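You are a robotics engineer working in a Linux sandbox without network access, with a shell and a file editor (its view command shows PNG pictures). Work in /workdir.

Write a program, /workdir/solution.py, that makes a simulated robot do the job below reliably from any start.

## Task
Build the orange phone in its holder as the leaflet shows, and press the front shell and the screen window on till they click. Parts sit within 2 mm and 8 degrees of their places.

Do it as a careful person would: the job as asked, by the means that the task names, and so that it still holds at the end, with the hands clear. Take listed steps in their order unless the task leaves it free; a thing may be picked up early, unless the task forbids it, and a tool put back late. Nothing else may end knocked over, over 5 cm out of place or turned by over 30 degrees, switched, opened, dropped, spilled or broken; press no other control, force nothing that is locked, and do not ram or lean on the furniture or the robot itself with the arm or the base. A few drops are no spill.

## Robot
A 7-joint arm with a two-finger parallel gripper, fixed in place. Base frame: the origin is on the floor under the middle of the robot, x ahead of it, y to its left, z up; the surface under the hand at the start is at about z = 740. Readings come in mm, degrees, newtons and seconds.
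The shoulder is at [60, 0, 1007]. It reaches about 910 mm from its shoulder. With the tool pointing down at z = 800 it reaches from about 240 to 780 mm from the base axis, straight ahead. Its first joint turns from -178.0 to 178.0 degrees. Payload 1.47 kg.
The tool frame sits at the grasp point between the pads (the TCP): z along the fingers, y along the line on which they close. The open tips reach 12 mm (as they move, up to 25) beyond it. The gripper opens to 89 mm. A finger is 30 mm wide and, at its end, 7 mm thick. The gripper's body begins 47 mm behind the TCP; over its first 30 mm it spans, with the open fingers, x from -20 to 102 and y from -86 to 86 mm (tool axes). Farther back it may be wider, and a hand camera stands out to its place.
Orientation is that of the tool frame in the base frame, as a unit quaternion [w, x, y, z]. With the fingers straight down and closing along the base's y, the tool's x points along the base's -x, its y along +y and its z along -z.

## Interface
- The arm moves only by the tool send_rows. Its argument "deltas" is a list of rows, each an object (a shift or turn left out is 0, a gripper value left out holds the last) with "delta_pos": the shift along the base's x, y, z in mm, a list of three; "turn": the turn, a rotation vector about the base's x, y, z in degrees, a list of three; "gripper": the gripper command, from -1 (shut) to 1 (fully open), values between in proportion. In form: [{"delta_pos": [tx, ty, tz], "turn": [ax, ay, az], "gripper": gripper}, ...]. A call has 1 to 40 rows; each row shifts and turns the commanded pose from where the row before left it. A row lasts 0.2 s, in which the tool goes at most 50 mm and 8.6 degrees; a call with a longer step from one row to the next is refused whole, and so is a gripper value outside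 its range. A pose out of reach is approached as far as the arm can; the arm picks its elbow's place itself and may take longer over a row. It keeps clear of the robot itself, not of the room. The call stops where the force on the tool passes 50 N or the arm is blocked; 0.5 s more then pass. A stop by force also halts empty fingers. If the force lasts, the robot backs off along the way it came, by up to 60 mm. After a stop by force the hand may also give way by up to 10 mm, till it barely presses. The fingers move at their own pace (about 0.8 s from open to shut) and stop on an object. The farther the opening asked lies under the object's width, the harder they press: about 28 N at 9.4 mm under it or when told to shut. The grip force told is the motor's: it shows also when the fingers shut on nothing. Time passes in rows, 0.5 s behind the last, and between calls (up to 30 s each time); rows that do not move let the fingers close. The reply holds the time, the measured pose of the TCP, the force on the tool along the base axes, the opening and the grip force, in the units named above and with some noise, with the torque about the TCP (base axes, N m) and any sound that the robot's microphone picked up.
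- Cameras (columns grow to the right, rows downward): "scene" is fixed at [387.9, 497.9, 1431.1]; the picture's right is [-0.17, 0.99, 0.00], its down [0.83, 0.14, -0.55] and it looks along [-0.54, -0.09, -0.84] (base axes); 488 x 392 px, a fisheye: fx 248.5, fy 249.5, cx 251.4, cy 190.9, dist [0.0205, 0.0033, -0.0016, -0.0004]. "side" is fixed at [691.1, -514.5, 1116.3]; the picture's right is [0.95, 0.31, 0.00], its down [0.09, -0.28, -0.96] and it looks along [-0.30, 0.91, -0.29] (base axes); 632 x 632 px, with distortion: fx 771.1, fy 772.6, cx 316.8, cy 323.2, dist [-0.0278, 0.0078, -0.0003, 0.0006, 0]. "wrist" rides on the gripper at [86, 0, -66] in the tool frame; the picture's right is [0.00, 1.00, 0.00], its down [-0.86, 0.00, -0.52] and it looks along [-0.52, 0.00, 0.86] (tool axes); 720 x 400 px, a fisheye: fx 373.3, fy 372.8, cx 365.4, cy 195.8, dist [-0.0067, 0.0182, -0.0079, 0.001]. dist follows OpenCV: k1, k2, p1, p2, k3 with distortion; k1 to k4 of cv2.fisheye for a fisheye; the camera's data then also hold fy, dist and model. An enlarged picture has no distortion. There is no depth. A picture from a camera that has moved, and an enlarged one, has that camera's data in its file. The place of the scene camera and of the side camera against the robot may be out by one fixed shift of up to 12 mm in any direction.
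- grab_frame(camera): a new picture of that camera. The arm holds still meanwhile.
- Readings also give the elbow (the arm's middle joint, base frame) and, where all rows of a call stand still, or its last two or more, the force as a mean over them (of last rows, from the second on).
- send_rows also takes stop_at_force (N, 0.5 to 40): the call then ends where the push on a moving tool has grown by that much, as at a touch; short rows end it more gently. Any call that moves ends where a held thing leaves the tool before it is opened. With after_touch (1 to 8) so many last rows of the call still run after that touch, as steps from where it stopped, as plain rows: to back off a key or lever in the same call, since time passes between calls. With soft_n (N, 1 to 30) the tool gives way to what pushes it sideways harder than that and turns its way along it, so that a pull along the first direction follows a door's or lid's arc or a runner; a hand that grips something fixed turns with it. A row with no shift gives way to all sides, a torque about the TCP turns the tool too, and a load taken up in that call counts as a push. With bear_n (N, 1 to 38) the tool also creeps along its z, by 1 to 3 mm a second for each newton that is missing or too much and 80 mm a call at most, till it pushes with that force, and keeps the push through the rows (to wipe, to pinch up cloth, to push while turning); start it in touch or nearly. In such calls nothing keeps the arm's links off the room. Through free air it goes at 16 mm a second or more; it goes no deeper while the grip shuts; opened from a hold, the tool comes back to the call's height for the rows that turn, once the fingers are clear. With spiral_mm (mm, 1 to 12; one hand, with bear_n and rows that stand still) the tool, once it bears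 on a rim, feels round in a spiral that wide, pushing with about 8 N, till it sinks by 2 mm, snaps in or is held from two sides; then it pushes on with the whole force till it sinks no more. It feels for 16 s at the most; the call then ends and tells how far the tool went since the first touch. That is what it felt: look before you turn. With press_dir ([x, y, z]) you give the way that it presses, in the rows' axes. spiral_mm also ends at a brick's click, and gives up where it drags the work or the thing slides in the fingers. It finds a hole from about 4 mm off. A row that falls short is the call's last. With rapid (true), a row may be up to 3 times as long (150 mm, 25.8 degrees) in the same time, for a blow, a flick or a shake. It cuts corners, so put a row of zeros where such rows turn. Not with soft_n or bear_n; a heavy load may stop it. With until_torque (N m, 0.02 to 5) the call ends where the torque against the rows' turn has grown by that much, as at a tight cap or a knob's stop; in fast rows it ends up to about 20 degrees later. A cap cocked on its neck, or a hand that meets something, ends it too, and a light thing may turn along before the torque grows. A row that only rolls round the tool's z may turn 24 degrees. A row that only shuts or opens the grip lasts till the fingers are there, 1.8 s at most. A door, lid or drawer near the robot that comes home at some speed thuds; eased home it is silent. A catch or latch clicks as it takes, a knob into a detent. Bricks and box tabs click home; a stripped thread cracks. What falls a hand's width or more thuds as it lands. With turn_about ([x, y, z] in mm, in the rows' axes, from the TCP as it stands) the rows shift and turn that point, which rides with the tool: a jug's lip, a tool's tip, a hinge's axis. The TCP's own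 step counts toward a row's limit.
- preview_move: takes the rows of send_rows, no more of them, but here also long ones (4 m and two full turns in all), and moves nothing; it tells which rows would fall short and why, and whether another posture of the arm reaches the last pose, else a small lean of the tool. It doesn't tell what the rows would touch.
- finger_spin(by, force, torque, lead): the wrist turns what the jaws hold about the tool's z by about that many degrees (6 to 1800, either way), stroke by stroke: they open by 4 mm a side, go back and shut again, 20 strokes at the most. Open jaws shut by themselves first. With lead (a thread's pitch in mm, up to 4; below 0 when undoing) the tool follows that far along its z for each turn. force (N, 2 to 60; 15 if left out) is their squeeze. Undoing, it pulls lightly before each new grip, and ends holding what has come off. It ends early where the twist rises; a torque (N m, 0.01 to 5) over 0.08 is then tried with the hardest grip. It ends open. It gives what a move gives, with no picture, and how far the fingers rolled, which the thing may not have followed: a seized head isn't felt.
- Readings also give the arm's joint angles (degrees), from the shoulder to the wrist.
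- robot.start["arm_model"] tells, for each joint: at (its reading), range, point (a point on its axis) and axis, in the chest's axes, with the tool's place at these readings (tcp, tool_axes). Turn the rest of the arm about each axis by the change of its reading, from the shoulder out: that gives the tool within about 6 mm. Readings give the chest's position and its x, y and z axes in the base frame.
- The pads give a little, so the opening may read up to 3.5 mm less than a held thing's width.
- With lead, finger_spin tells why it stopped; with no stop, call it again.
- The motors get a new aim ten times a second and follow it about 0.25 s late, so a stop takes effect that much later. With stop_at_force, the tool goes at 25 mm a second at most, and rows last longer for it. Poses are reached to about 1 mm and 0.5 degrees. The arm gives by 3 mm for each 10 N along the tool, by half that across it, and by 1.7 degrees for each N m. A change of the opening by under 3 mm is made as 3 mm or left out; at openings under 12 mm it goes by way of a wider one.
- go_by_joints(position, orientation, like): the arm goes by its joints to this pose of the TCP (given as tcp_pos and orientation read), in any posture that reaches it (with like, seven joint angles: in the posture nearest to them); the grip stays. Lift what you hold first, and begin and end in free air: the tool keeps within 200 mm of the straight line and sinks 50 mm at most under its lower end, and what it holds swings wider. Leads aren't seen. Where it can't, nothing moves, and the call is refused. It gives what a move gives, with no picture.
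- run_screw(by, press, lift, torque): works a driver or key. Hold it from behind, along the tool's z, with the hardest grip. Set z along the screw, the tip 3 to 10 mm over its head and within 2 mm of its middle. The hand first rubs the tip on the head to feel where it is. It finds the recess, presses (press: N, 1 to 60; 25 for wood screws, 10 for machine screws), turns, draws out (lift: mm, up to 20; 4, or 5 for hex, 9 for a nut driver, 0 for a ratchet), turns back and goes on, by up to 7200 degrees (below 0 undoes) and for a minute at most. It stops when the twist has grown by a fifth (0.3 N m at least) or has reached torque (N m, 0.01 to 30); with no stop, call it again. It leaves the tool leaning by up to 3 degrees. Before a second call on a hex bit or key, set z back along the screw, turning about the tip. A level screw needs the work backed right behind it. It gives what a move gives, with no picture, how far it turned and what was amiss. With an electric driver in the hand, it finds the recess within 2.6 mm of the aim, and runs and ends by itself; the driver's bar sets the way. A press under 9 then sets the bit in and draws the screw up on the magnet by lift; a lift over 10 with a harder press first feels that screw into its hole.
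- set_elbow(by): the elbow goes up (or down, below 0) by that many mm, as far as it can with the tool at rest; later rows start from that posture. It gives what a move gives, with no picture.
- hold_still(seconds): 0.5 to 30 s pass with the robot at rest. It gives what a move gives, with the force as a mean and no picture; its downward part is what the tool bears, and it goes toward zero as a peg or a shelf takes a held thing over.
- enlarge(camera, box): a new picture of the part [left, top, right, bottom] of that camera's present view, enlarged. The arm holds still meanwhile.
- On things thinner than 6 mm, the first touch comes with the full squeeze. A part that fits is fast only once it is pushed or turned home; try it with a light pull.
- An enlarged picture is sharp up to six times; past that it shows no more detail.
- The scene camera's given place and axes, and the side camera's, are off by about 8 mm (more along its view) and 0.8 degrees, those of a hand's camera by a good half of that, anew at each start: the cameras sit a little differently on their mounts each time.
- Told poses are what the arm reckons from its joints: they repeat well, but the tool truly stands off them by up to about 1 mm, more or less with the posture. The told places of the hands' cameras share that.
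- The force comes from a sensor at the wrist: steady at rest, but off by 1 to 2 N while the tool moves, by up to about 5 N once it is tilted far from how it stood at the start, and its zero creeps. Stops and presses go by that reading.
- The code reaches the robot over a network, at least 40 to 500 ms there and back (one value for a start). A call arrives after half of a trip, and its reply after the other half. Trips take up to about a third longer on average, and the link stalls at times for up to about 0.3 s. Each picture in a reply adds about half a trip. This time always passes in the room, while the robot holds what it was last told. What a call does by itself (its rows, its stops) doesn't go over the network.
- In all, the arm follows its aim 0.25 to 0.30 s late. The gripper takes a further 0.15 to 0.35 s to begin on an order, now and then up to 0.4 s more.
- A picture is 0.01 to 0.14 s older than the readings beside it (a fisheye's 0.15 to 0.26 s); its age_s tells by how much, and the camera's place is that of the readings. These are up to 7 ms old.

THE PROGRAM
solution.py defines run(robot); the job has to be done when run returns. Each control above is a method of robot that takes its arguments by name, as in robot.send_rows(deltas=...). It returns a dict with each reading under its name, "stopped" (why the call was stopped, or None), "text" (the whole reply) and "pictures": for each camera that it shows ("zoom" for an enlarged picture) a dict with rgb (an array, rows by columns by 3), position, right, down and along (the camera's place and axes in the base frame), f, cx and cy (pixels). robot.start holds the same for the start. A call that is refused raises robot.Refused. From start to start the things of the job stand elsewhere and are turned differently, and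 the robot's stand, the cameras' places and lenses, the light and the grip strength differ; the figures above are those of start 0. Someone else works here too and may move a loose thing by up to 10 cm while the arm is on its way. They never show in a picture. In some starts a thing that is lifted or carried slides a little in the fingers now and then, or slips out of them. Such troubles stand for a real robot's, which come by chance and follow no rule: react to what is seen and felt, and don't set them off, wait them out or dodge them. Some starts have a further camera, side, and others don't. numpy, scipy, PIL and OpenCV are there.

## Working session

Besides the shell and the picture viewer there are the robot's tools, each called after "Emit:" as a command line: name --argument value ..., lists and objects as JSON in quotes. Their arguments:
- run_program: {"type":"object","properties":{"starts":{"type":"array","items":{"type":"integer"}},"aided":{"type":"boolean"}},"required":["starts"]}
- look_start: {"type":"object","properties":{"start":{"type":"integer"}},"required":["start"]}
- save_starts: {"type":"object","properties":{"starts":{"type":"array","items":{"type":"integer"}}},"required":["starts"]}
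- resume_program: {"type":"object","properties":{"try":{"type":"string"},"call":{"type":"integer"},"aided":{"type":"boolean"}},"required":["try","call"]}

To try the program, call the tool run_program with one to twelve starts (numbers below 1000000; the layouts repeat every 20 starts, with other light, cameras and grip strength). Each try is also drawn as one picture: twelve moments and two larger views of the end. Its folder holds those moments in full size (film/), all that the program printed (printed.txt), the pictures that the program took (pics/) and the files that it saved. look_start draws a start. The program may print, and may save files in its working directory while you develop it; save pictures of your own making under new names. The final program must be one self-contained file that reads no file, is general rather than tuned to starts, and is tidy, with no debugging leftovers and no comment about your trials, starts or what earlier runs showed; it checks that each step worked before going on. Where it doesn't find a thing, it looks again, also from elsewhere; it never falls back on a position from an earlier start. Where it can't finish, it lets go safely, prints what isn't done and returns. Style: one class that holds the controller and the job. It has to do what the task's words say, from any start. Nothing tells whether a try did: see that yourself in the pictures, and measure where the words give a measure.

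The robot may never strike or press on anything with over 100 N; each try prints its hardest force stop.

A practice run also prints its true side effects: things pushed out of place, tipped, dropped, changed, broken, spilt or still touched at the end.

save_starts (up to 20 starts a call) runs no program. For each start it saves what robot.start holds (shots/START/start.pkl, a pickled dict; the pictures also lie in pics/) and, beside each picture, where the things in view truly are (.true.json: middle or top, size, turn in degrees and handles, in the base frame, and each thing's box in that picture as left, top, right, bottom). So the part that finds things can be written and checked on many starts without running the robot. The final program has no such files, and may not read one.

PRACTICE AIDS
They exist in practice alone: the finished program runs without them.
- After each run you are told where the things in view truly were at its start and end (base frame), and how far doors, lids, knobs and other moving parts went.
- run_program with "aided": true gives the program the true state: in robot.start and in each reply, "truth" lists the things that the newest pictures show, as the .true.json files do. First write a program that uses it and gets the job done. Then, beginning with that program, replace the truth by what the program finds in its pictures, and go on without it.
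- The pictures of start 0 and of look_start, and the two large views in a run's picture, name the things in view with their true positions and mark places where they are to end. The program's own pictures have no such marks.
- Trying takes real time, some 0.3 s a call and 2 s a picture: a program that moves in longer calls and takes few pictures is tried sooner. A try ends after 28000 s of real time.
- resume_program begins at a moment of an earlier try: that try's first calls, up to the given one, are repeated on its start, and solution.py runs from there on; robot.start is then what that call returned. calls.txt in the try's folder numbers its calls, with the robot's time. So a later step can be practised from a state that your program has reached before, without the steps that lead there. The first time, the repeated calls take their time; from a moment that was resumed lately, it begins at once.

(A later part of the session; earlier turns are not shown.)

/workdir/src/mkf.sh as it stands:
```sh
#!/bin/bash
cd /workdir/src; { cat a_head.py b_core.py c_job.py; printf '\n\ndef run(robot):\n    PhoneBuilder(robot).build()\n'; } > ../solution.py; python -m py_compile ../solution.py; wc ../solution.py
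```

```bash
cd /workdir/src; sed -n 341,660p c_job.py
```

```text
            if height <= self.relief(name, point[None])[0]:
                break
        return shifted(where, point - top)

    def examine(self, name, guess, span):
        """Looks at a stray part from above and from beside that. Returns a score, its look and its pose, or None."""
        if not self.may_be(name, guess) or not self.look_down(guess[:3, 3], 170 if is_small(name) else 200):
            return None
        view = self.photo(self.corners(name, guess), 45)
        score, look, where = recognise(view, name, guess, view['fingers'], span)
        if score < .45 or not self.may_be(name, where):
            return None
        top, found = (0, 0, FACES[look][0]['height']), 0
        eyes, points = [view['camera'][:3, 3]], [apply(where, top)]
        tools = [shifted(self.aim, side * self.aim[:3, 1]) for side in (45, -45)]
        if any(self.travel(tool) for tool in tools if self.reaches(tool)):
            view = self.photo(self.corners(name, where), 45)
            other, found = fit(view, look, where, freedom(look, 5, 0, 2), view['fingers'], 3)
            if found > .5:
                where = shifted(where, crossing([*eyes, view['camera'][:3, 3]], [*points, apply(other, top)]) - points[0])
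            if not is_small(name) and score < .85:
                # Glare may have hidden an edge in the first picture.
                second = recognise(view, name, guess, view['fingers'], span)
                if second[0] > score + .1:
                    score, look, where = second
        if not is_small(name) and score < .56:
            return None
        on_post = any(distance(where, home) < 4 for home in self.homes.values())
        if on_post and look[1] != 'top' and (min(score, found) < .6 or apply(where, top)[2] < POST_TOP + 1.5):
            return None
        under = underside(look, where)
        if name == 'window' and (under[:, 2] < self.relief(name, under) - 3).mean() > .2:
            return None
        gap = where[2, 3] - self.relief(name, where[None, :3, 3])[0]
        if (abs(gap) < 9 if is_small(name) else -4.5 < gap < 2.5) and where[2, 2] > .996:
            where = pose(where[:3, 3] - (0, 0, gap), (0, 0, yaw_of(where)))
        return score, look, where

    def taken(self, name, where):
        """Whether another part is known to lie at this place."""
        others = {**self.loose, **{other: self.place(other) for other in self.fitted if other not in PLAY}}
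        return any((2 * abs(inverse(place) @ where)[:2, 3] < SIZES[other][:2]).all()
                   for other, place in others.items() if other != name)

    def leads(self, name):
        """Guesses at where a stray part is, each with its uncertainty: from its last place, then from new pictures."""
        if name in self.loose:
            yield from [(self.loose[name], span) for span in ((8, 18) if is_small(name) else (8,))]
        home = self.homes.get(name, self.holder)
        for before in self.before + sorted(self.overviews, key=lambda view: distance(view['camera'], home)):
            if not self.travel(before['tool'], opening=89):
                continue
            view = self.wide_photo()
            eye, height = view['camera'][:3, 3], SIZES[name][2]
            known = [self.corners(other, place) for other in view['fitted'] - before['fitted']
                     for place in (self.homes.get(other, self.place(other)), self.place(other))]
            changes = [pose(point - (0, 0, height), (0, 0, yaw_of(self.holder))) for point in arrivals(before, view, name, known)]
            for guess in [guess for guess in changes if self.may_be(name, guess)][:4 if is_small(name) else 2]:
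                yield self.resting(name, guess, eye), 3.5
            for score, guess in self.candidates(name, [view], any_turn(name))[:2]:
                if score > .8 and not self.taken(name, guess) or score > .6 and not is_small(name):
                    yield self.resting(name, guess, eye), 3.5

    def bench(self, name):
        """Where a stray part is laid down: a large one where it lay at first, a small one where the housing lay."""
        if is_small(name):
            return self.homes['housing'] @ pose((0, -35, 0))
        return self.homes.get(name, self.homes['housing'])

    def on_bench(self, name, where):
        return distance(where, self.bench(name)) < 25

    def map_round(self, name, where):
        """Charts the relief round a stray part."""
        ticks = np.arange(0, 440, CHART_GRAIN)
        corner = where[:2, 3] - 220
        self.chart = corner, np.array([self.relief(name, np.add([(x, y, 0) for y in ticks], (*corner, 0))) for x in ticks])

    def charted(self, points):
        corner, heights = self.chart
        return heights[tuple(np.rint((points[:, :2] - corner) / CHART_GRAIN).astype(int).clip(0, len(heights) - 1).T)]

    def fingers_clear(self, tool, *openings):
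        """How far the fingers would have to rise from this pose to be clear of what stands round a stray part."""
        fingers = apply(tool, np.concatenate([finger_points(opening) for opening in openings]))
        return max(0, (self.charted(fingers) + .3 - fingers[:, 2]).max())

    def free_grips(self, look, where, bite, rolls=False):
        """Ways to take a stray part by at least `bite` mm, as (tool pose against it, width, roll), best first."""
        across, along, top = SIZES[look]
        top = GRIPS[look[0]][3] if look[1] == 'top' else top
        low, options = min(.5, top - 3.5), []
        # The hand may stand more upright than a tilted part; it then bites by the part's lower edge.
        ways = product((20, 32, 45, 10), range(0, 360, 15), (0,) if is_small(look) else (0, -.36, .36),
                       (0,) if where[2, 2] > .995 else (0, .5, .8))
        for lean, yaw, end, upright in [(ROLL_LEAN, 0, 0, 0), *ways] if rolls else ways:
            sine, cosine = abs(np.sin(np.radians(yaw))), abs(np.cos(np.radians(yaw)))
            width = across if is_round(look) else across * cosine + along * sine
            slant = width - (across if is_round(look) or cosine > sine else along)
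            if width < 70 and slant < 8:
                pinch = where @ pose(turn=(0, 0, yaw)) @ pose((0, end * (along if cosine > sine else across), 0))
                cant = upright * np.arcsin(pinch[2, 0])
                tool = pinch @ pose(turn=(0, np.degrees(cant), 0)) @ tip_at((0, 0, low - width / 2 * abs(np.sin(cant))), 0, lean, width)
                rise = self.fingers_clear(tool, width + 1, width + 8)
                if top - low - rise > bite:
                    cost = (2 * max(0, low + rise + FIRM_BITE - top) + .3 * max(1.5, rise) + min(abs(slant), 2)
                            + 3 * abs(end) + 5 * abs(cant) - 5 * (lean == ROLL_LEAN))
                    options.append((round(cost, 1), shifted(tool, (0, 0, rise)), width, lean))
        for _, tool, width, lean in sorted(options, key=lambda option: option[0]):
            if self.reaches(tool, width + 8) and self.reaches(shifted(tool, (0, 0, 30)), width + 8):
                past_tipping = np.clip(1.2 * np.degrees(np.arctan2(along, top)), 65, 88)
                yield inverse(where) @ tool, width, past_tipping * (lean == ROLL_LEAN)

    def settled(self, look, where):
        """The pose in which a part comes to rest from this one, and how much of it has run into something."""
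        under = underside(look, where)
        ground = self.charted(under)
        bumps = ground > under[:, 2] + 1.8
        plane = np.c_[np.ones(len(under)), under[:, :2] - where[:2, 3]]
        height, *slope = linprog((1, 0, 0), -plane, -np.where(bumps, TABLE, ground), bounds=[(0, None), (-.6, .6), (-.6, .6)]).x
        tilt = np.degrees(np.arctan((slope[1], -slope[0], 0))) * (not is_small(look))
        return pose((*where[:2, 3], height), tilt) @ pose(turn=(0, 0, yaw_of(where))), bumps.sum()

    def slides(self, look, where):
        """Ways along the ground to where a stray part can be taken, each a list of poses, best first."""
        corners = self.corners(look, inverse(self.holder) @ where)
        forward = corners[:, 1].max() + SIZES['holder'][1] / 2 + 5
        if not is_small(look) and corners[:, 2].min() < TABLE + 3 - HOLDER_TOP and forward > 3:
            # Wedged between the holder and a mat, a large part has to go to the open table in front.
            yield [shifted(where, self.holder[:3, :2] @ shift)
                   for shift in ((0, 0), (0, -forward), (-corners[:, 0].mean() / 2, -forward))]
        start, leaning = self.settled(look, where if is_small(look) else shifted(where, (0, 0, 1.5)))
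        rear = max(LEAFLET_FOOT - max(SIZES[look]) / 2 - 5, (inverse(self.holder) @ start)[1, 3] + 1)
        ways, seen = [((0, 0), [start])], {(0, 0)}
        for cell, way in islice(ways, 700):
            if len(way) > 2 and all(any(self.free_grips(look, place, FIRM_BITE)) for place in way[:-3:-1]):
                yield way
                continue
            for step in ((0, -1), (1, 0), (-1, 0), (0, 1)):
                beside = tuple(np.add(cell, step))
                if beside not in seen:
                    place, bumps = self.settled(look, shifted(way[-1], 4 * self.holder[:3, :2] @ step))
                    drop = (start if is_small(look) else way[-1])[2, 3] - place[2, 3]
                    if (bumps <= leaning and drop < 2.5 and place[2, 3] < start[2, 3] + 3
                            and MATS_FRONT < (inverse(self.holder) @ place)[1, 3] < rear):
                        seen.add(beside)
                        ways.append((beside, [*way, place]))

    def drag(self, look, where, skip):
        """Slides a stray part under a fingertip to where it can be taken. Returns whether it found a way to."""
        top = (0, 0, SIZES[look][2])
        tips = [tip_at(apply(where, top), yaw_of(self.holder) + turn, lean, -2) for lean in (30, 45, 58, 15) for turn in TURNS]
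        ways = list(islice(self.slides(look, where), 3))
        for way in ways[skip:] + ways[:skip]:
            shifts = [apply(place, top) - apply(way[0], top) for place in way]
            for tip in tips:
                tools = [shifted(tip, shift) for shift in shifts]
                if (not any(self.fingers_clear(tool, -2) for tool in tools)
                        and all(self.reaches(tool, 0) for tool in (tip, tools[-1]))
                        and self.travel(shifted(tip, (0, 0, 9)), opening=0)):
                    if self.touch(14, fast=4):
                        start = self.aim
                        self.move(*[(shifted(start, shift), 2.1) for shift in shifts], settle=2,
                                  bear_n=4, press_dir=[0, 0, -1], stop_at_force=20)
                        self.aim, self.loose[look[0]] = self.tool(), way[-1]
                    self.release()
                    return True
        return False

    def handy(self, look, where):
        """Whether a part that lies about like this can be taken to its seat or, if it isn't top up, rolled over."""
        places = [where @ pose(turn=(0, 0, yaw)) for yaw in (-12, 12)]
        if look[1] == 'top':
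            return all(self.grip(look[0], place) is not None for place in places)
        return all(self.reaches(place @ tip_at((0, 0, height), 0, ROLL_LEAN, 20), 28) for place in places for height in (0, 30))

    def laying(self, look, grip, roll, any_way):
        """The tool's pose for laying a stray part on the bench so that it is handy, or else in `any_way`, or None."""
        tools = []
        for turn in TURNS:
            where = self.bench(look[0]) @ pose(turn=(0, 0, turn))
            tool = where @ pose((0, 0, 3), (-roll, 0, 0)) @ grip
            if self.reaches(tool) and self.reaches(shifted(tool, (0, 0, 30))):
                if self.handy(look, where):
                    return tool
                tools.append(tool)
        # With its elbow about half bent, the arm has the most room.
        return min(tools, key=lambda tool: abs(self.posture(tool)[3] - 115)) if tools and any_way else None

    def rescue(self, look, where, skip):
        """Takes a stray part to the bench, or rolls it over if it lies there already. Returns whether it found a way to.

        `skip` counts the tries that didn't get it away; sliding and gripping then take turns, each time in another way.
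        """
        name, top = look[0], SIZES[look][2]
        self.loose[name] = where
        self.shaken |= distance(where, self.holder) < 100
        self.note_way(where, self.bench(name))
        self.map_round(name, where)
        rolls = look[1] != 'top' and self.on_bench(name, where)
        if rolls and is_round(look):
            where = next((place for turn in TURNS for place in [where @ pose(turn=(0, 0, turn))] if self.handy(look, place)), where)
        any_way = rolls or not self.on_bench(name, where)
        options = list(islice(((grip, width, goal) for grip, width, roll in islice(self.free_grips(look, where, .5, rolls), 20)
                               for goal in [self.laying(look, grip, roll, any_way)] if goal is not None), 5))
        drags = skip % 2 == 0 if skip else not any(self.free_grips(look, where, FIRM_BITE))
        if (drags or not options) and self.drag(look, where, skip // 2):
            return True
        for grip, width, goal in (options[skip // 2:] + options[:skip // 2])[:3]:
            if not all(self.travel(shifted(where @ grip, (0, 0, height)), opening=max(width + 7, 14)) for height in (45, top + 8)):
                continue
            self.touch(top + 10.5, fast=5)
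            if self.fingertip_height() > self.corners(look, where)[:, 2].max() - .5:
                continue
            # The fingers grow a little longer as they close.
            lowest = self.tool()[2, 3] + .4 + max(0, finger_reach(width) - finger_reach(width + 7))
            self.land(shifted(where @ grip, (0, 0, lowest - (where @ grip)[2, 3])))
            self.move(opening=max(0, width - 14))
            self.held, self.width = inverse(self.tool()) @ where, self.reply['opening'] + 1
            if max(1.5, width - 7) < self.reply['opening'] < width + 4:
                self.lift(self.clear_height() + 15 - where[2, 3])
                self.carry(shifted(goal, (0, 0, self.clear_height() + 12 - self.bench(name)[2, 3])))
                del self.loose[name]
                if self.holds():
                    self.set_down()
                    laid = self.tool() @ self.held
                    self.loose[name] = pose((*laid[:2, 3], self.bench(name)[2, 3]), (0, 0, yaw_of(laid)))
            self.release()
            break
        return bool(options)

    def sightings(self, name):
        """Sights of a stray part as (look, pose). Doubtful ones wait till all leads have been followed."""
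        doubtful = []
        for score, look, where in filter(None, (self.examine(name, guess, span) for guess, span in self.leads(name))):
            if score > .68:
                yield look, where
            elif not self.taken(name, where):
                doubtful.append((score, look, where))
        yield from (sight[1:] for sight in sorted(doubtful, key=lambda sight: -sight[0]))

    def recover(self, name):
        """Finds a part that isn't where it should be, and seats it or lays it out afresh. Returns whether it did."""
        checked, moves, stuck, last, sightings = False, 0, 0, None, self.sightings(name)
        for _ in range(10):
            sight = next(sightings, None)
            if sight is None:
                return False
            look, where = sight
            if look[1] == 'top':
                offset = inverse(self.seat(name)) @ where
                if not checked and abs(offset[:3, 3]).max() < 3.5 and abs(yaw_of(offset)) < 12:
                    checked, sightings = True, self.sightings(name)
                    if self.check(name):
                        return True
                    continue
                where = self.presented(name, where)
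                if moves and self.on_bench(name, where) and self.grip(name, where) is not None:
                    self.loose[name] = pose((*where[:2, 3], self.bench(name)[2, 3]), (0, 0, yaw_of(where)))
                    return True
            near = 2 if self.on_bench(name, where) else 25
            stuck = stuck + 1 if last is not None and last[0] == look and distance(where, last[1]) < near else 0
            if stuck < 6 and self.rescue(look, where, stuck):
                moves, last, sightings = moves + 1, sight, self.sightings(name)
        return False

    # The job

    def review(self, cover):
        """Looks over the parts that are about to be covered, and feels them after a mishap. Returns whether all sit."""
        if cover not in COVERED or not self.look_down(self.holder[:3, 3], 200):
            return True
        view = self.photo(self.corners('housing', self.place('housing')))
        for name in [name for name in self.fitted if STEPS[name][0] == COVERED[cover] and name not in PLAY]:
            where, found = self.see_seated(view, name)
            if (self.shaken or found < .4 or distance(where, self.seat(name)) > 1.6) and not self.check(name):
                del self.fitted[name]
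                self.recover(name)
                return False
        self.shaken = False
        return True

    def assemble(self, name):
        """One try at bringing a part to its seat. Returns whether the part is seated or at hand for another try."""
        self.clicked = False
        self.note_way(self.loose.get(name, self.holder), self.seat(name))
        sight = self.inspect(name)
        if sight is not None:
            arrived = self.pick(name, *sight) and self.insert(name)
            if self.holds() and not arrived:
                self.set_down()
            self.release(2 if name in WIDE else 4)
            if arrived and self.check(name):
                return True
        return self.recover(name) or self.recover(name)

    def build(self):
        """Does the job and says what is left undone."""
        try:
            if self.find_holder() and (self.calibrate() or self.calibrate()) and self.take_stock():
                self.finish()
        except self.robot.Refused as refusal:
            print('The robot refused a call:', refusal)
        if self.holds():
            self.set_down()
            self.release()
        self.move((shifted(self.aim, (0, 0, 90)), 15), settle=3)
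        if len(self.fitted) < len(STEPS):
            print('Not fitted:', ', '.join(name for name in STEPS if name not in self.fitted))

    def finish(self):
        tries = dict.fromkeys(STEPS, 0)
        while len(self.fitted) < len(STEPS):
            name = next(name for name in STEPS if name not in self.fitted)
            tries[name] += 1
            if tries[name] > ATTEMPTS or self.review(name) and not self.assemble(name):
                break
```

```bash
cd /workdir/src; ./mkf.sh; cd ..; python -m pyflakes solution.py 2>&1 | head; awk 'length>130' solution.py | wc -l; tail -8 solution.py
```

```text
 1639 11550 88550 ../solution.py
python3.13: No module named pyflakes
5
            name = next(name for name in STEPS if name not in self.fitted)
            tries[name] += 1
            if tries[name] > ATTEMPTS or self.review(name) and not self.assemble(name):
                break


def run(robot):
    PhoneBuilder(robot).build()
```

Emit:
run_program --starts '[1280,1281,1282,1283,1284,1285,1286,1287,1288,1289,1290,1291]'

```text
start 1280: the program ran to its end; ended at 1442 s after 650 calls; force stops 0; side effects: none; picture: runs/041_start1280/film.png
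truly, at the start (base frame, mm): rear housing middle [343.0, 436.0, 752.0], turned -47.0 degrees; phone cell middle [580.0, 249.0, 756.0], turned -44.0 degrees; ringer middle [626.0, 210.0, 756.0], turned -44.0 degrees; vibrator motor middle [491.0, 152.0, 756.0], turned -44.0 degrees; rear camera middle [534.0, 110.0, 756.0], turned -44.0 degrees; torch diode middle [456.0, 117.0, 756.0], turned -44.0 degrees; torch diode middle [499.0, 75.0, 756.0], turned -44.0 degrees; earphone connector middle [574.0, 66.0, 756.0], turned -44.0 degrees; aerial strip middle [547.0, 176.0, 756.0], turned -44.0 degrees; charging connector middle [540.0, 31.0, 756.0], turned -44.0 degrees; mouthpiece capsule middle [421.0, 81.0, 756.0], turned -44.0 degrees; main board middle [648.0, 138.0, 754.0], turned -44.0 degrees; phone screen middle [251.0, 350.0, 755.0], turned -47.0 degrees; earpiece middle [464.0, 39.0, 755.0], turned -44.0 degrees; call key strip middle [261.0, 232.0, 757.0], turned -47.0 degrees; number pad middle [195.0, 297.0, 757.0], turned -47.0 degrees
truly, at the end (base frame, mm): rear housing middle [462.0, 265.0, 756.0], turned -45.0 degrees; phone cell middle [452.0, 255.0, 755.0], turned -45.0 degrees; ringer middle [474.0, 293.0, 755.0], turned -46.0 degrees; vibrator motor middle [493.0, 273.0, 755.0], turned -45.0 degrees; rear camera middle [496.0, 296.0, 755.0], turned -45.0 degrees; torch diode middle [512.0, 299.0, 755.0], turned -45.0 degrees; torch diode middle [497.0, 315.0, 755.0], turned -44.0 degrees; earphone connector middle [482.0, 312.0, 755.0], turned -45.0 degrees; aerial strip middle [427.0, 230.0, 755.0], turned -45.0 degrees; charging connector middle [415.0, 227.0, 755.0], turned -45.0 degrees; mouthpiece capsule middle [428.0, 215.0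, 755.0], turned -44.0 degrees; main board middle [462.0, 265.0, 760.0], turned -45.0 degrees; phone screen middle [479.0, 282.0, 762.0], turned -45.0 degrees; earpiece middle [504.0, 306.0, 762.0], turned -45.0 degrees; call key strip middle [452.0, 255.0, 763.0], turned -45.0 degrees; number pad middle [431.0, 235.0, 763.0], turned -45.0 degrees

start 1281: the program ran to its end; ended at 1353 s after 672 calls; force stops 0; side effects: none; picture: runs/041_start1281/film.png
truly, at the start (base frame, mm): rear housing middle [343.0, 446.0, 752.0], turned -44.0 degrees; phone cell middle [601.0, 242.0, 756.0], turned -47.0 degrees; ringer middle [645.0, 201.0, 756.0], turned -47.0 degrees; vibrator motor middle [508.0, 148.0, 756.0], turned -47.0 degrees; rear camera middle [549.0, 104.0, 756.0], turned -47.0 degrees; torch diode middle [471.0, 114.0, 756.0], turned -47.0 degrees; torch diode middle [513.0, 70.0, 756.0], turned -47.0 degrees; earphone connector middle [587.0, 58.0, 756.0], turned -47.0 degrees; aerial strip middle [565.0, 169.0, 756.0], turned -47.0 degrees; charging connector middle [552.0, 25.0, 756.0], turned -47.0 degrees; mouthpiece capsule middle [435.0, 79.0, 756.0], turned -47.0 degrees; main board middle [664.0, 128.0, 754.0], turned -47.0 degrees; phone screen middle [256.0, 355.0, 755.0], turned -44.0 degrees; earpiece middle [476.0, 36.0, 755.0], turned -47.0 degrees; call key strip middle [271.0, 238.0, 757.0], turned -44.0 degrees; number pad middle [203.0, 300.0, 757.0], turned -44.0 degrees
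truly, at the end (base frame, mm): rear housing middle [462.0, 264.0, 756.0], turned -45.0 degrees; phone cell middle [452.0, 254.0, 755.0], turned -45.0 degrees; ringer middle [473.0, 293.0, 755.0], turned -46.0 degrees; vibrator motor middle [492.0, 272.0, 755.0], turned -46.0 degrees; rear camera middle [496.0, 296.0, 755.0], turned -45.0 degrees; torch diode middle [497.0, 315.0, 755.0], turned -45.0 degrees; torch diode middle [512.0, 299.0, 755.0], turned -45.0 degrees; earphone connector middle [482.0, 312.0, 755.0], turned -45.0 degrees; aerial strip middle [427.0, 230.0, 755.0], turned -45.0 degrees; charging connector middle [414.0, 227.0, 755.0], turned -45.0 degrees; mouthpiece capsule middle [427.0, 214.0, 755.0], turned -47.0 degrees; main board middle [462.0, 264.0, 760.0], turned -45.0 degrees; phone screen middle [479.0, 281.0, 762.0], turned -45.0 degrees; earpiece middle [503.0, 305.0, 762.0], turned -45.0 degrees; call key strip middle [451.0, 254.0, 763.0], turned -45.0 degrees; number pad middle [431.0, 234.0, 763.0], turned -45.0 degrees

start 1282: the program ran to its end; ended at 1538 s after 636 calls; force stops 0; side effects: none; picture: runs/041_start1282/film.png
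truly, at the start (base frame, mm): rear housing middle [361.0, 400.0, 752.0], turned -30.0 degrees; phone cell middle [623.0, 213.0, 756.0], turned -42.0 degrees; ringer middle [670.0, 176.0, 756.0], turned -42.0 degrees; vibrator motor middle [537.0, 113.0, 756.0], turned -42.0 degrees; rear camera middle [581.0, 73.0, 756.0], turned -42.0 degrees; torch diode middle [503.0, 76.0, 756.0], turned -42.0 degrees; torch diode middle [547.0, 36.0, 756.0], turned -42.0 degrees; earphone connector middle [622.0, 29.0, 756.0], turned -42.0 degrees; aerial strip middle [592.0, 138.0, 756.0], turned -42.0 degrees; charging connector middle [590.0, -6.0, 756.0], turned -42.0 degrees; mouthpiece capsule middle [469.0, 39.0, 756.0], turned -42.0 degrees; main board middle [694.0, 105.0, 754.0], turned -42.0 degrees; phone screen middle [296.0, 307.0, 755.0], turned -41.0 degrees; earpiece middle [513.0, -1.0, 755.0], turned -42.0 degrees; call key strip middle [317.0, 190.0, 757.0], turned -41.0 degrees; number pad middle [245.0, 248.0, 757.0], turned -41.0 degrees
truly, at the end (base frame, mm): rear housing middle [497.0, 229.0, 756.0], turned -45.0 degrees; phone cell middle [487.0, 219.0, 755.0], turned -45.0 degrees; ringer middle [509.0, 258.0, 755.0], turned -43.0 degrees; vibrator motor middle [528.0, 237.0, 755.0], turned -45.0 degrees; rear camera middle [532.0, 261.0, 755.0], turned -45.0 degrees; torch diode middle [548.0, 264.0, 755.0], turned -45.0 degrees; torch diode middle [532.0, 279.0, 755.0], turned -45.0 degrees; earphone connector middle [517.0, 276.0, 755.0], turned -45.0 degrees; aerial strip middle [463.0, 194.0, 755.0], turned -45.0 degrees; charging connector middle [450.0, 191.0, 755.0], turned -45.0 degrees; mouthpiece capsule middle [463.0, 179.0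, 755.0], turned -41.0 degrees; main board middle [497.0, 229.0, 760.0], turned -45.0 degrees; phone screen middle [514.0, 246.0, 762.0], turned -45.0 degrees; earpiece middle [539.0, 271.0, 762.0], turned -45.0 degrees; call key strip middle [487.0, 219.0, 763.0], turned -45.0 degrees; number pad middle [466.0, 199.0, 763.0], turned -45.0 degrees

start 1283: the program ran to its end; ended at 1683 s after 822 calls; force stops 0; side effects: none; picture: runs/041_start1283/film.png
truly, at the start (base frame, mm): rear housing middle [519.0, 483.0, 752.0], turned -45.0 degrees; phone cell middle [769.0, 294.0, 756.0], turned -47.0 degrees; ringer middle [813.0, 253.0, 756.0], turned -47.0 degrees; vibrator motor middle [676.0, 200.0, 756.0], turned -47.0 degrees; rear camera middle [717.0, 157.0, 756.0], turned -47.0 degrees; torch diode middle [640.0, 166.0, 756.0], turned -47.0 degrees; torch diode middle [681.0, 122.0, 756.0], turned -47.0 degrees; earphone connector middle [756.0, 110.0, 756.0], turned -47.0 degrees; aerial strip middle [733.0, 221.0, 756.0], turned -47.0 degrees; charging connector middle [721.0, 77.0, 756.0], turned -47.0 degrees; mouthpiece capsule middle [604.0, 131.0, 756.0], turned -47.0 degrees; main board middle [833.0, 180.0, 754.0], turned -47.0 degrees; phone screen middle [430.0, 393.0, 755.0], turned -45.0 degrees; earpiece middle [645.0, 88.0, 755.0], turned -47.0 degrees; call key strip middle [444.0, 276.0, 757.0], turned -45.0 degrees; number pad middle [376.0, 338.0, 757.0], turned -45.0 degrees
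truly, at the end (base frame, mm): rear housing middle [639.0, 300.0, 756.0], turned -45.0 degrees; phone cell middle [629.0, 289.0, 755.0], turned -45.0 degrees; ringer middle [650.0, 328.0, 755.0], turned -47.0 degrees; vibrator motor middle [669.0, 308.0, 755.0], turned -45.0 degrees; rear camera middle [673.0, 331.0, 755.0], turned -45.0 degrees; torch diode middle [673.0, 350.0, 755.0], turned -45.0 degrees; torch diode middle [689.0, 334.0, 755.0], turned -45.0 degrees; earphone connector middle [659.0, 347.0, 755.0], turned -45.0 degrees; aerial strip middle [604.0, 265.0, 755.0], turned -45.0 degrees; charging connector middle [591.0, 262.0, 755.0], turned -44.0 degrees; mouthpiece capsule middle [605.0, 249.0, 755.0], turned -48.0 degrees; main board middle [639.0, 299.0, 760.0], turned -45.0 degrees; phone screen middle [656.0, 316.0, 762.0], turned -45.0 degrees; earpiece middle [680.0, 340.0, 762.0], turned -45.0 degrees; call key strip middle [628.0, 289.0, 763.0], turned -45.0 degrees; number pad middle [608.0, 269.0, 763.0], turned -45.0 degrees

start 1284: the program ran to its end; ended at 1467 s after 716 calls; force stops 0; side effects: none; picture: runs/041_start1284/film.png
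truly, at the start (base frame, mm): rear housing middle [514.0, 128.0, 752.0], turned -92.0 degrees; phone cell middle [538.0, -200.0, 756.0], turned -85.0 degrees; ringer middle [548.0, -259.0, 756.0], turned -85.0 degrees; vibrator motor middle [407.0, -216.0, 756.0], turned -85.0 degrees; rear camera middle [413.0, -275.0, 756.0], turned -85.0 degrees; torch diode middle [357.0, -220.0, 756.0], turned -85.0 degrees; torch diode middle [363.0, -280.0, 756.0], turned -85.0 degrees; earphone connector middle [414.0, -335.0, 756.0], turned -85.0 degrees; aerial strip middle [465.0, -235.0, 756.0], turned -85.0 degrees; charging connector middle [366.0, -340.0, 756.0], turned -85.0 degrees; mouthpiece capsule middle [308.0, -224.0, 756.0], turned -85.0 degrees; main board middle [518.0, -328.0, 754.0], turned -85.0 degrees; phone screen middle [388.0, 132.0, 755.0], turned -92.0 degrees; earpiece middle [313.0, -284.0, 755.0], turned -85.0 degrees; call key strip middle [311.0, 43.0, 757.0], turned -92.0 degrees; number pad middle [311.0, 135.0, 757.0], turned -92.0 degrees
truly, at the end (base frame, mm): rear housing middle [464.0, -90.0, 756.0], turned -90.0 degrees; phone cell middle [450.0, -90.0, 755.0], turned -90.0 degrees; ringer middle [491.0, -78.0, 755.0], turned -86.0 degrees; vibrator motor middle [490.0, -106.0, 755.0], turned -89.0 degrees; rear camera middle [510.0, -92.0, 755.0], turned -90.0 degrees; torch diode middle [523.0, -79.0, 755.0], turned -90.0 degrees; torch diode middle [524.0, -101.0, 755.0], turned -89.0 degrees; earphone connector middle [511.0, -71.0, 755.0], turned -90.0 degrees; aerial strip middle [414.0, -90.0, 755.0], turned -90.0 degrees; charging connector middle [403.0, -83.0, 755.0], turned -90.0 degrees; mouthpiece capsule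 middle [403.0, -101.0, 755.0], turned -83.0 degrees; main board middle [464.0, -90.0, 760.0], turned -90.0 degrees; phone screen middle [488.0, -91.0, 762.0], turned -90.0 degrees; earpiece middle [522.0, -90.0, 762.0], turned -91.0 degrees; call key strip middle [450.0, -90.0, 763.0], turned -90.0 degrees; number pad middle [420.0, -90.0, 763.0], turned -90.0 degrees

start 1285: the program ran to its end; ended at 1363 s after 652 calls; force stops 0; side effects: none; picture: runs/041_start1285/film.png
truly, at the start (base frame, mm): rear housing middle [516.0, 71.0, 752.0], turned -92.0 degrees; phone cell middle [535.0, -254.0, 756.0], turned -91.0 degrees; ringer middle [538.0, -314.0, 756.0], turned -91.0 degrees; vibrator motor middle [403.0, -257.0, 756.0], turned -91.0 degrees; rear camera middle [402.0, -317.0, 756.0], turned -91.0 degrees; torch diode middle [353.0, -256.0, 756.0], turned -91.0 degrees; torch diode middle [352.0, -316.0, 756.0], turned -91.0 degrees; earphone connector middle [398.0, -377.0, 756.0], turned -91.0 degrees; aerial strip middle [459.0, -281.0, 756.0], turned -91.0 degrees; charging connector middle [350.0, -376.0, 756.0], turned -91.0 degrees; mouthpiece capsule middle [303.0, -256.0, 756.0], turned -91.0 degrees; main board middle [502.0, -380.0, 754.0], turned -91.0 degrees; phone screen middle [390.0, 76.0, 755.0], turned -92.0 degrees; earpiece middle [302.0, -316.0, 755.0], turned -91.0 degrees; call key strip middle [312.0, -13.0, 757.0], turned -92.0 degrees; number pad middle [313.0, 80.0, 757.0], turned -92.0 degrees
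truly, at the end (base frame, mm): rear housing middle [464.0, -140.0, 756.0], turned -90.0 degrees; phone cell middle [449.0, -140.0, 755.0], turned -90.0 degrees; ringer middle [492.0, -128.0, 755.0], turned -92.0 degrees; vibrator motor middle [491.0, -156.0, 755.0], turned -90.0 degrees; rear camera middle [511.0, -142.0, 755.0], turned -90.0 degrees; torch diode middle [524.0, -151.0, 755.0], turned -90.0 degrees; torch diode middle [524.0, -129.0, 755.0], turned -89.0 degrees; earphone connector middle [512.0, -121.0, 755.0], turned -90.0 degrees; aerial strip middle [414.0, -140.0, 755.0], turned -90.0 degrees; charging connector middle [403.0, -133.0, 755.0], turned -90.0 degrees; mouthpiece capsule middle [404.0, -151.0, 755.0], turned -91.0 degrees; main board middle [464.0, -140.0, 760.0], turned -90.0 degrees; phone screen middle [487.0, -140.0, 762.0], turned -90.0 degrees; earpiece middle [522.0, -140.0, 762.0], turned -90.0 degrees; call key strip middle [449.0, -140.0, 763.0], turned -90.0 degrees; number pad middle [420.0, -140.0, 763.0], turned -90.0 degrees

start 1286: the program ran to its end; ended at 1612 s after 749 calls; force stops 0; side effects: none; picture: runs/041_start1286/film.png
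truly, at the start (base frame, mm): rear housing middle [513.0, 36.0, 752.0], turned -88.0 degrees; phone cell middle [547.0, -281.0, 756.0], turned -91.0 degrees; ringer middle [551.0, -341.0, 756.0], turned -91.0 degrees; vibrator motor middle [415.0, -283.0, 756.0], turned -91.0 degrees; rear camera middle [415.0, -343.0, 756.0], turned -91.0 degrees; torch diode middle [365.0, -283.0, 756.0], turned -91.0 degrees; torch diode middle [365.0, -343.0, 756.0], turned -91.0 degrees; earphone connector middle [410.0, -403.0, 756.0], turned -91.0 degrees; aerial strip middle [471.0, -308.0, 756.0], turned -91.0 degrees; charging connector middle [362.0, -403.0, 756.0], turned -91.0 degrees; mouthpiece capsule middle [315.0, -282.0, 756.0], turned -91.0 degrees; main board middle [514.0, -406.0, 754.0], turned -91.0 degrees; phone screen middle [387.0, 31.0, 755.0], turned -88.0 degrees; earpiece middle [315.0, -342.0, 755.0], turned -91.0 degrees; call key strip middle [317.0, -64.0, 757.0], turned -88.0 degrees; number pad middle [310.0, 28.0, 757.0], turned -88.0 degrees
truly, at the end (base frame, mm): rear housing middle [464.0, -190.0, 756.0], turned -90.0 degrees; phone cell middle [450.0, -190.0, 755.0], turned -90.0 degrees; ringer middle [492.0, -178.0, 755.0], turned -91.0 degrees; vibrator motor middle [491.0, -206.0, 755.0], turned -90.0 degrees; rear camera middle [511.0, -192.0, 755.0], turned -90.0 degrees; torch diode middle [524.0, -201.0, 755.0], turned -90.0 degrees; torch diode middle [524.0, -179.0, 755.0], turned -90.0 degrees; earphone connector middle [511.0, -171.0, 755.0], turned -90.0 degrees; aerial strip middle [415.0, -190.0, 755.0], turned -90.0 degrees; charging connector middle [404.0, -183.0, 755.0], turned -90.0 degrees; mouthpiece capsule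 middle [404.0, -201.0, 755.0], turned -91.0 degrees; main board middle [464.0, -190.0, 760.0], turned -90.0 degrees; phone screen middle [488.0, -190.0, 762.0], turned -90.0 degrees; earpiece middle [522.0, -190.0, 762.0], turned -90.0 degrees; call key strip middle [450.0, -190.0, 763.0], turned -90.0 degrees; number pad middle [421.0, -190.0, 763.0], turned -90.0 degrees

start 1287: the program ran to its end; ended at 1233 s after 630 calls; force stops 0; side effects: none; picture: runs/041_start1287/film.png
truly, at the start (base frame, mm): rear housing middle [519.0, 396.0, 752.0], turned -44.0 degrees; phone cell middle [773.0, 204.0, 756.0], turned -47.0 degrees; ringer middle [817.0, 162.0, 756.0], turned -47.0 degrees; vibrator motor middle [679.0, 111.0, 756.0], turned -47.0 degrees; rear camera middle [719.0, 67.0, 756.0], turned -47.0 degrees; torch diode middle [642.0, 77.0, 756.0], turned -47.0 degrees; torch diode middle [682.0, 33.0, 756.0], turned -47.0 degrees; earphone connector middle [757.0, 20.0, 756.0], turned -47.0 degrees; aerial strip middle [736.0, 131.0, 756.0], turned -47.0 degrees; charging connector middle [722.0, -12.0, 756.0], turned -47.0 degrees; mouthpiece capsule middle [605.0, 43.0, 756.0], turned -47.0 degrees; main board middle [835.0, 89.0, 754.0], turned -47.0 degrees; phone screen middle [431.0, 305.0, 755.0], turned -44.0 degrees; earpiece middle [646.0, -1.0, 755.0], turned -47.0 degrees; call key strip middle [446.0, 188.0, 757.0], turned -44.0 degrees; number pad middle [378.0, 250.0, 757.0], turned -44.0 degrees
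truly, at the end (base frame, mm): rear housing middle [639.0, 229.0, 756.0], turned -45.0 degrees; phone cell middle [629.0, 219.0, 755.0], turned -45.0 degrees; ringer middle [650.0, 257.0, 755.0], turned -51.0 degrees; vibrator motor middle [669.0, 237.0, 755.0], turned -45.0 degrees; rear camera middle [673.0, 261.0, 755.0], turned -45.0 degrees; torch diode middle [689.0, 264.0, 755.0], turned -45.0 degrees; torch diode middle [673.0, 279.0, 755.0], turned -45.0 degrees; earphone connector middle [659.0, 276.0, 755.0], turned -45.0 degrees; aerial strip middle [604.0, 195.0, 755.0], turned -45.0 degrees; charging connector middle [591.0, 191.0, 755.0], turned -45.0 degrees; mouthpiece capsule middle [604.0, 178.0, 755.0], turned -49.0 degrees; main board middle [638.0, 229.0, 760.0], turned -45.0 degrees; phone screen middle [655.0, 246.0, 762.0], turned -45.0 degrees; earpiece middle [679.0, 270.0, 762.0], turned -45.0 degrees; call key strip middle [628.0, 219.0, 763.0], turned -45.0 degrees; number pad middle [608.0, 198.0, 763.0], turned -45.0 degrees

start 1288: the program ran to its end; ended at 1509 s after 665 calls; force stops 0; side effects: none; picture: runs/041_start1288/film.png
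truly, at the start (base frame, mm): rear housing middle [506.0, 114.0, 752.0], turned -89.0 degrees; phone cell middle [556.0, -191.0, 756.0], turned -90.0 degrees; ringer middle [560.0, -251.0, 756.0], turned -90.0 degrees; vibrator motor middle [424.0, -195.0, 756.0], turned -90.0 degrees; rear camera middle [424.0, -255.0, 756.0], turned -90.0 degrees; torch diode middle [374.0, -195.0, 756.0], turned -90.0 degrees; torch diode middle [374.0, -255.0, 756.0], turned -90.0 degrees; earphone connector middle [420.0, -315.0, 756.0], turned -90.0 degrees; aerial strip middle [480.0, -219.0, 756.0], turned -90.0 degrees; charging connector middle [372.0, -315.0, 756.0], turned -90.0 degrees; mouthpiece capsule middle [324.0, -195.0, 756.0], turned -90.0 degrees; main board middle [524.0, -317.0, 754.0], turned -90.0 degrees; phone screen middle [380.0, 112.0, 755.0], turned -89.0 degrees; earpiece middle [324.0, -255.0, 755.0], turned -90.0 degrees; call key strip middle [308.0, 19.0, 757.0], turned -89.0 degrees; number pad middle [303.0, 111.0, 757.0], turned -89.0 degrees
truly, at the end (base frame, mm): rear housing middle [464.0, -90.0, 756.0], turned -90.0 degrees; phone cell middle [450.0, -89.0, 755.0], turned -90.0 degrees; ringer middle [492.0, -78.0, 755.0], turned -92.0 degrees; vibrator motor middle [491.0, -106.0, 755.0], turned -90.0 degrees; rear camera middle [511.0, -92.0, 755.0], turned -90.0 degrees; torch diode middle [524.0, -100.0, 755.0], turned -90.0 degrees; torch diode middle [524.0, -78.0, 755.0], turned -90.0 degrees; earphone connector middle [512.0, -71.0, 755.0], turned -90.0 degrees; aerial strip middle [415.0, -90.0, 755.0], turned -90.0 degrees; charging connector middle [404.0, -83.0, 755.0], turned -90.0 degrees; mouthpiece capsule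 middle [404.0, -101.0, 755.0], turned -89.0 degrees; main board middle [464.0, -89.0, 760.0], turned -90.0 degrees; phone screen middle [488.0, -90.0, 762.0], turned -90.0 degrees; earpiece middle [522.0, -90.0, 762.0], turned -90.0 degrees; call key strip middle [450.0, -90.0, 763.0], turned -90.0 degrees; number pad middle [421.0, -89.0, 763.0], turned -90.0 degrees

start 1289: the program ran to its end; ended at 1727 s after 871 calls; force stops 0; side effects: none; picture: runs/041_start1289/film.png
truly, at the start (base frame, mm): rear housing middle [421.0, 448.0, 752.0], turned -47.0 degrees; phone cell middle [648.0, 251.0, 756.0], turned -44.0 degrees; ringer middle [694.0, 212.0, 756.0], turned -44.0 degrees; vibrator motor middle [560.0, 153.0, 756.0], turned -44.0 degrees; rear camera middle [603.0, 112.0, 756.0], turned -44.0 degrees; torch diode middle [525.0, 117.0, 756.0], turned -44.0 degrees; torch diode middle [568.0, 76.0, 756.0], turned -44.0 degrees; earphone connector middle [643.0, 67.0, 756.0], turned -44.0 degrees; aerial strip middle [616.0, 177.0, 756.0], turned -44.0 degrees; charging connector middle [610.0, 32.0, 756.0], turned -44.0 degrees; mouthpiece capsule middle [490.0, 81.0, 756.0], turned -44.0 degrees; main board middle [717.0, 140.0, 754.0], turned -44.0 degrees; phone screen middle [329.0, 361.0, 755.0], turned -47.0 degrees; earpiece middle [533.0, 40.0, 755.0], turned -44.0 degrees; call key strip middle [339.0, 244.0, 757.0], turned -47.0 degrees; number pad middle [273.0, 308.0, 757.0], turned -47.0 degrees
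truly, at the end (base frame, mm): rear housing middle [533.0, 264.0, 756.0], turned -45.0 degrees; phone cell middle [523.0, 254.0, 755.0], turned -45.0 degrees; ringer middle [544.0, 293.0, 755.0], turned -45.0 degrees; vibrator motor middle [563.0, 272.0, 755.0], turned -45.0 degrees; rear camera middle [568.0, 296.0, 755.0], turned -45.0 degrees; torch diode middle [567.0, 315.0, 755.0], turned -45.0 degrees; torch diode middle [583.0, 299.0, 755.0], turned -45.0 degrees; earphone connector middle [553.0, 311.0, 755.0], turned -45.0 degrees; aerial strip middle [498.0, 230.0, 755.0], turned -45.0 degrees; charging connector middle [485.0, 227.0, 755.0], turned -45.0 degrees; mouthpiece capsule middle [498.0, 214.0, 755.0], turned -44.0 degrees; main board middle [533.0, 265.0, 760.0], turned -45.0 degrees; phone screen middle [550.0, 282.0, 762.0], turned -45.0 degrees; earpiece middle [574.0, 306.0, 762.0], turned -44.0 degrees; call key strip middle [523.0, 254.0, 763.0], turned -45.0 degrees; number pad middle [502.0, 234.0, 763.0], turned -45.0 degrees

start 1290: the program ran to its end; ended at 1478 s after 647 calls; force stops 0; side effects: none; picture: runs/041_start1290/film.png
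truly, at the start (base frame, mm): rear housing middle [524.0, 483.0, 752.0], turned -47.0 degrees; phone cell middle [782.0, 282.0, 756.0], turned -45.0 degrees; ringer middle [827.0, 243.0, 756.0], turned -45.0 degrees; vibrator motor middle [691.0, 187.0, 756.0], turned -45.0 degrees; rear camera middle [734.0, 144.0, 756.0], turned -45.0 degrees; torch diode middle [656.0, 151.0, 756.0], turned -45.0 degrees; torch diode middle [698.0, 109.0, 756.0], turned -45.0 degrees; earphone connector middle [773.0, 99.0, 756.0], turned -45.0 degrees; aerial strip middle [748.0, 209.0, 756.0], turned -45.0 degrees; charging connector middle [739.0, 65.0, 756.0], turned -45.0 degrees; mouthpiece capsule middle [620.0, 116.0, 756.0], turned -45.0 degrees; main board middle [848.0, 171.0, 754.0], turned -45.0 degrees; phone screen middle [431.0, 397.0, 755.0], turned -47.0 degrees; earpiece middle [663.0, 74.0, 755.0], turned -45.0 degrees; call key strip middle [439.0, 279.0, 757.0], turned -47.0 degrees; number pad middle [375.0, 345.0, 757.0], turned -47.0 degrees
truly, at the end (base frame, mm): rear housing middle [639.0, 299.0, 756.0], turned -45.0 degrees; phone cell middle [630.0, 289.0, 755.0], turned -45.0 degrees; ringer middle [650.0, 328.0, 755.0], turned -46.0 degrees; vibrator motor middle [670.0, 307.0, 755.0], turned -45.0 degrees; rear camera middle [674.0, 331.0, 755.0], turned -45.0 degrees; torch diode middle [674.0, 349.0, 755.0], turned -45.0 degrees; torch diode middle [689.0, 334.0, 755.0], turned -46.0 degrees; earphone connector middle [659.0, 346.0, 755.0], turned -44.0 degrees; aerial strip middle [604.0, 264.0, 755.0], turned -45.0 degrees; charging connector middle [592.0, 261.0, 755.0], turned -44.0 degrees; mouthpiece capsule middle [605.0, 249.0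, 755.0], turned -45.0 degrees; main board middle [640.0, 299.0, 760.0], turned -45.0 degrees; phone screen middle [657.0, 316.0, 762.0], turned -45.0 degrees; earpiece middle [681.0, 341.0, 762.0], turned -45.0 degrees; call key strip middle [630.0, 289.0, 763.0], turned -45.0 degrees; number pad middle [609.0, 269.0, 763.0], turned -45.0 degrees

start 1291: the program ran to its end; ended at 1346 s after 645 calls; force stops 0; side effects: none; picture: runs/041_start1291/film.png
truly, at the start (base frame, mm): rear housing middle [384.0, 409.0, 752.0], turned -46.0 degrees; phone cell middle [629.0, 217.0, 756.0], turned -42.0 degrees; ringer middle [676.0, 180.0, 756.0], turned -42.0 degrees; vibrator motor middle [543.0, 117.0, 756.0], turned -42.0 degrees; rear camera middle [588.0, 77.0, 756.0], turned -42.0 degrees; torch diode middle [510.0, 80.0, 756.0], turned -42.0 degrees; torch diode middle [554.0, 40.0, 756.0], turned -42.0 degrees; earphone connector middle [629.0, 33.0, 756.0], turned -42.0 degrees; aerial strip middle [599.0, 142.0, 756.0], turned -42.0 degrees; charging connector middle [597.0, -2.0, 756.0], turned -42.0 degrees; mouthpiece capsule middle [476.0, 43.0, 756.0], turned -42.0 degrees; main board middle [701.0, 109.0, 754.0], turned -42.0 degrees; phone screen middle [294.0, 321.0, 755.0], turned -46.0 degrees; earpiece middle [520.0, 3.0, 755.0], turned -42.0 degrees; call key strip middle [305.0, 203.0, 757.0], turned -46.0 degrees; number pad middle [239.0, 267.0, 757.0], turned -46.0 degrees
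truly, at the end (base frame, mm): rear housing middle [497.0, 229.0, 756.0], turned -45.0 degrees; phone cell middle [487.0, 219.0, 755.0], turned -45.0 degrees; ringer middle [508.0, 257.0, 755.0], turned -37.0 degrees; vibrator motor middle [527.0, 237.0, 755.0], turned -45.0 degrees; rear camera middle [531.0, 261.0, 755.0], turned -45.0 degrees; torch diode middle [547.0, 264.0, 755.0], turned -45.0 degrees; torch diode middle [532.0, 279.0, 755.0], turned -45.0 degrees; earphone connector middle [517.0, 276.0, 755.0], turned -45.0 degrees; aerial strip middle [463.0, 195.0, 755.0], turned -45.0 degrees; charging connector middle [449.0, 191.0, 755.0], turned -45.0 degrees; mouthpiece capsule middle [462.0, 179.0, 755.0], turned -41.0 degrees; main board middle [497.0, 229.0, 760.0], turned -45.0 degrees; phone screen middle [514.0, 245.0, 762.0], turned -45.0 degrees; earpiece middle [538.0, 270.0, 762.0], turned -45.0 degrees; call key strip middle [487.0, 218.0, 763.0], turned -45.0 degrees; number pad middle [466.0, 198.0, 763.0], turned -45.0 degrees
```

```bash
cd /workdir; cp solution.py src/final_041.py; for d in runs/041_*; do echo "$d: $(cat $d/printed.txt | head -3)"; done; ls runs/041_start1280 runs/041_start1280/film; tail -30 runs/041_start1280/calls.txt | cut -c1-250; grep -il "click" runs/041_*/calls.txt | wc -l; du -sh runs/041_start1280; df -h . | tail -1
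```

```text
runs/041_start1280: 
runs/041_start1281: 
runs/041_start1282: 
runs/041_start1283: 
runs/041_start1284: 
runs/041_start1285: 
runs/041_start1286: 
runs/041_start1287: 
runs/041_start1288: 
runs/041_start1289: 
runs/041_start1290: 
runs/041_start1291: 
runs/041_start1280:
calls.txt
film
film.png
pics
printed.txt
solution.py

runs/041_start1280/film:
00_0s.png
01_41s.png
02_110s.png
03_156s.png
04_223s.png
05_317s.png
06_494s.png
07_683s.png
08_900s.png
09_1051s.png
10_1238s.png
11_1442s.png
621 1386.8 s send_rows
622 1388.6 s send_rows
623 1388.9 s enlarge
624 1389.5 s enlarge
625 1391.8 s send_rows
626 1394.3 s send_rows
627 1396.2 s send_rows
628 1396.5 s enlarge
629 1397.1 s enlarge
630 1399.2 s send_rows
631 1401.0 s send_rows
632 1402.9 s send_rows
633 1404.8 s send_rows
634 1407.2 s send_rows
635 1408.6 s send_rows
636 1410.3 s send_rows
637 1414.6 s send_rows
638 1414.9 s enlarge
639 1417.8 s send_rows
640 1419.4 s send_rows
641 1422.5 s send_rows
642 1424.3 s send_rows
643 1426.2 s send_rows
644 1428.1 s send_rows
645 1430.0 s send_rows
646 1431.9 s send_rows
647 1434.1 s send_rows
648 1437.6 s send_rows
649 1439.4 s send_rows
650 1442.1 s send_rows
0
110M	runs/041_start1280
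/dev/vda        252G   19G   63G  23% /
```

View /workdir/runs/041_start1280/film.png

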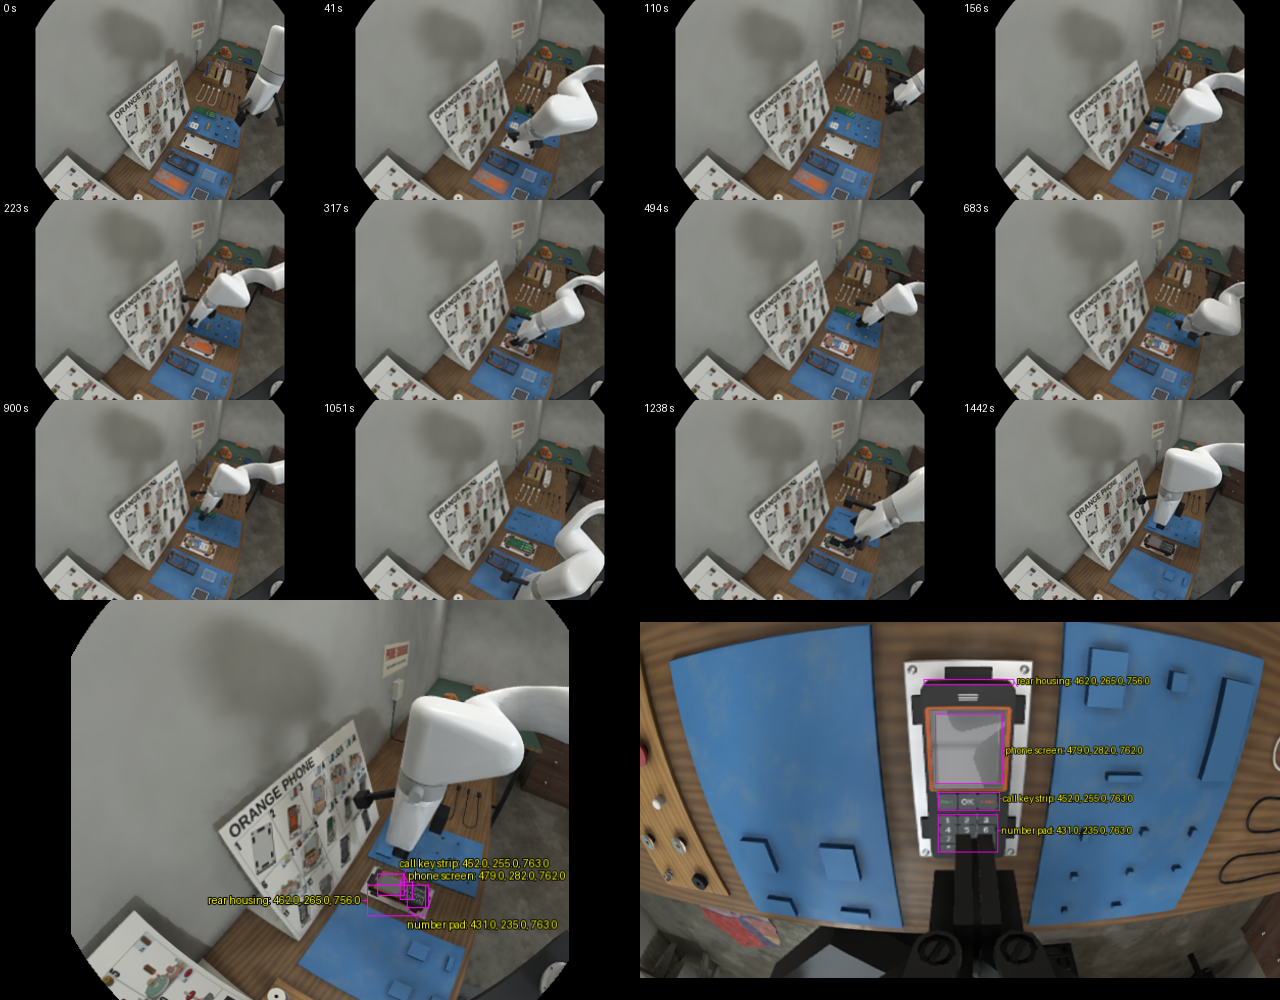

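```bash
cd /workdir; cat > ends.py <<'E'
import sys,glob,cv2,numpy as np
ims=[]
for d in sorted(glob.glob('runs/%s_*'%sys.argv[1])):
    im=cv2.imread(d+'/film.png')[630:900,860:1080]; im=cv2.resize(im,None,fx=1.45,fy=1.45,interpolation=cv2.INTER_CUBIC)
    cv2.putText(im,d[-4:],(4,18),0,.6,(0,255,255),2); ims.append(im)
while len(ims)%6: ims.append(ims[0]*0)
cv2.imwrite('v/a.png',np.vstack([np.hstack(ims[i:i+6]) for i in range(0,len(ims),6)]))
E
python ends.py 041; ls runs/041_start1280/pics | tail -4; for d in runs/041_*; do echo -n "$d: "; tail -60 $d/calls.txt | awk '{printf "%s", substr($4,1,1)}'; echo; done
```

```text
686_zoom.json
686_zoom.png
695_zoom.json
695_zoom.png
runs/041_start1280: sssesessgsessssssssseseesssssssseessseessssssssessssssssssss
runs/041_start1281: ssssssseseessssseessseessssssseesssssseesssssessssssssssssss
runs/041_start1282: sssssessssssssssssssesessesssssssssseseesssssssessssssssssss
runs/041_start1283: ssssssssssssssssesgsessesssssseseessssssssesssssssssssssssss
runs/041_start1284: sssseesssssessssssssssssesessessssssseseessssssessssssssssss
runs/041_start1285: eseessssssesssssssssssssesessesssssseseessssssesssssssssssss
runs/041_start1286: sessssssssssssesesesessessssssssseseessssssssessssssssssssss
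runs/041_start1287: sssssesssssssssssssssesgsessesssssssseseessssssessssssssssss
runs/041_start1288: eessssssesssssssssssssesessessssssssseseessssssessssssssssss
runs/041_start1289: sssssssesessesssssseseessssseessseessseesssssessssssssssssss
runs/041_start1290: sssssssssssesessesssssssssseseessssseessssssssesssssssssssss
runs/041_start1291: ssesssssssssssssssesessgsesssssseseesssssssssessssssssssssss
```

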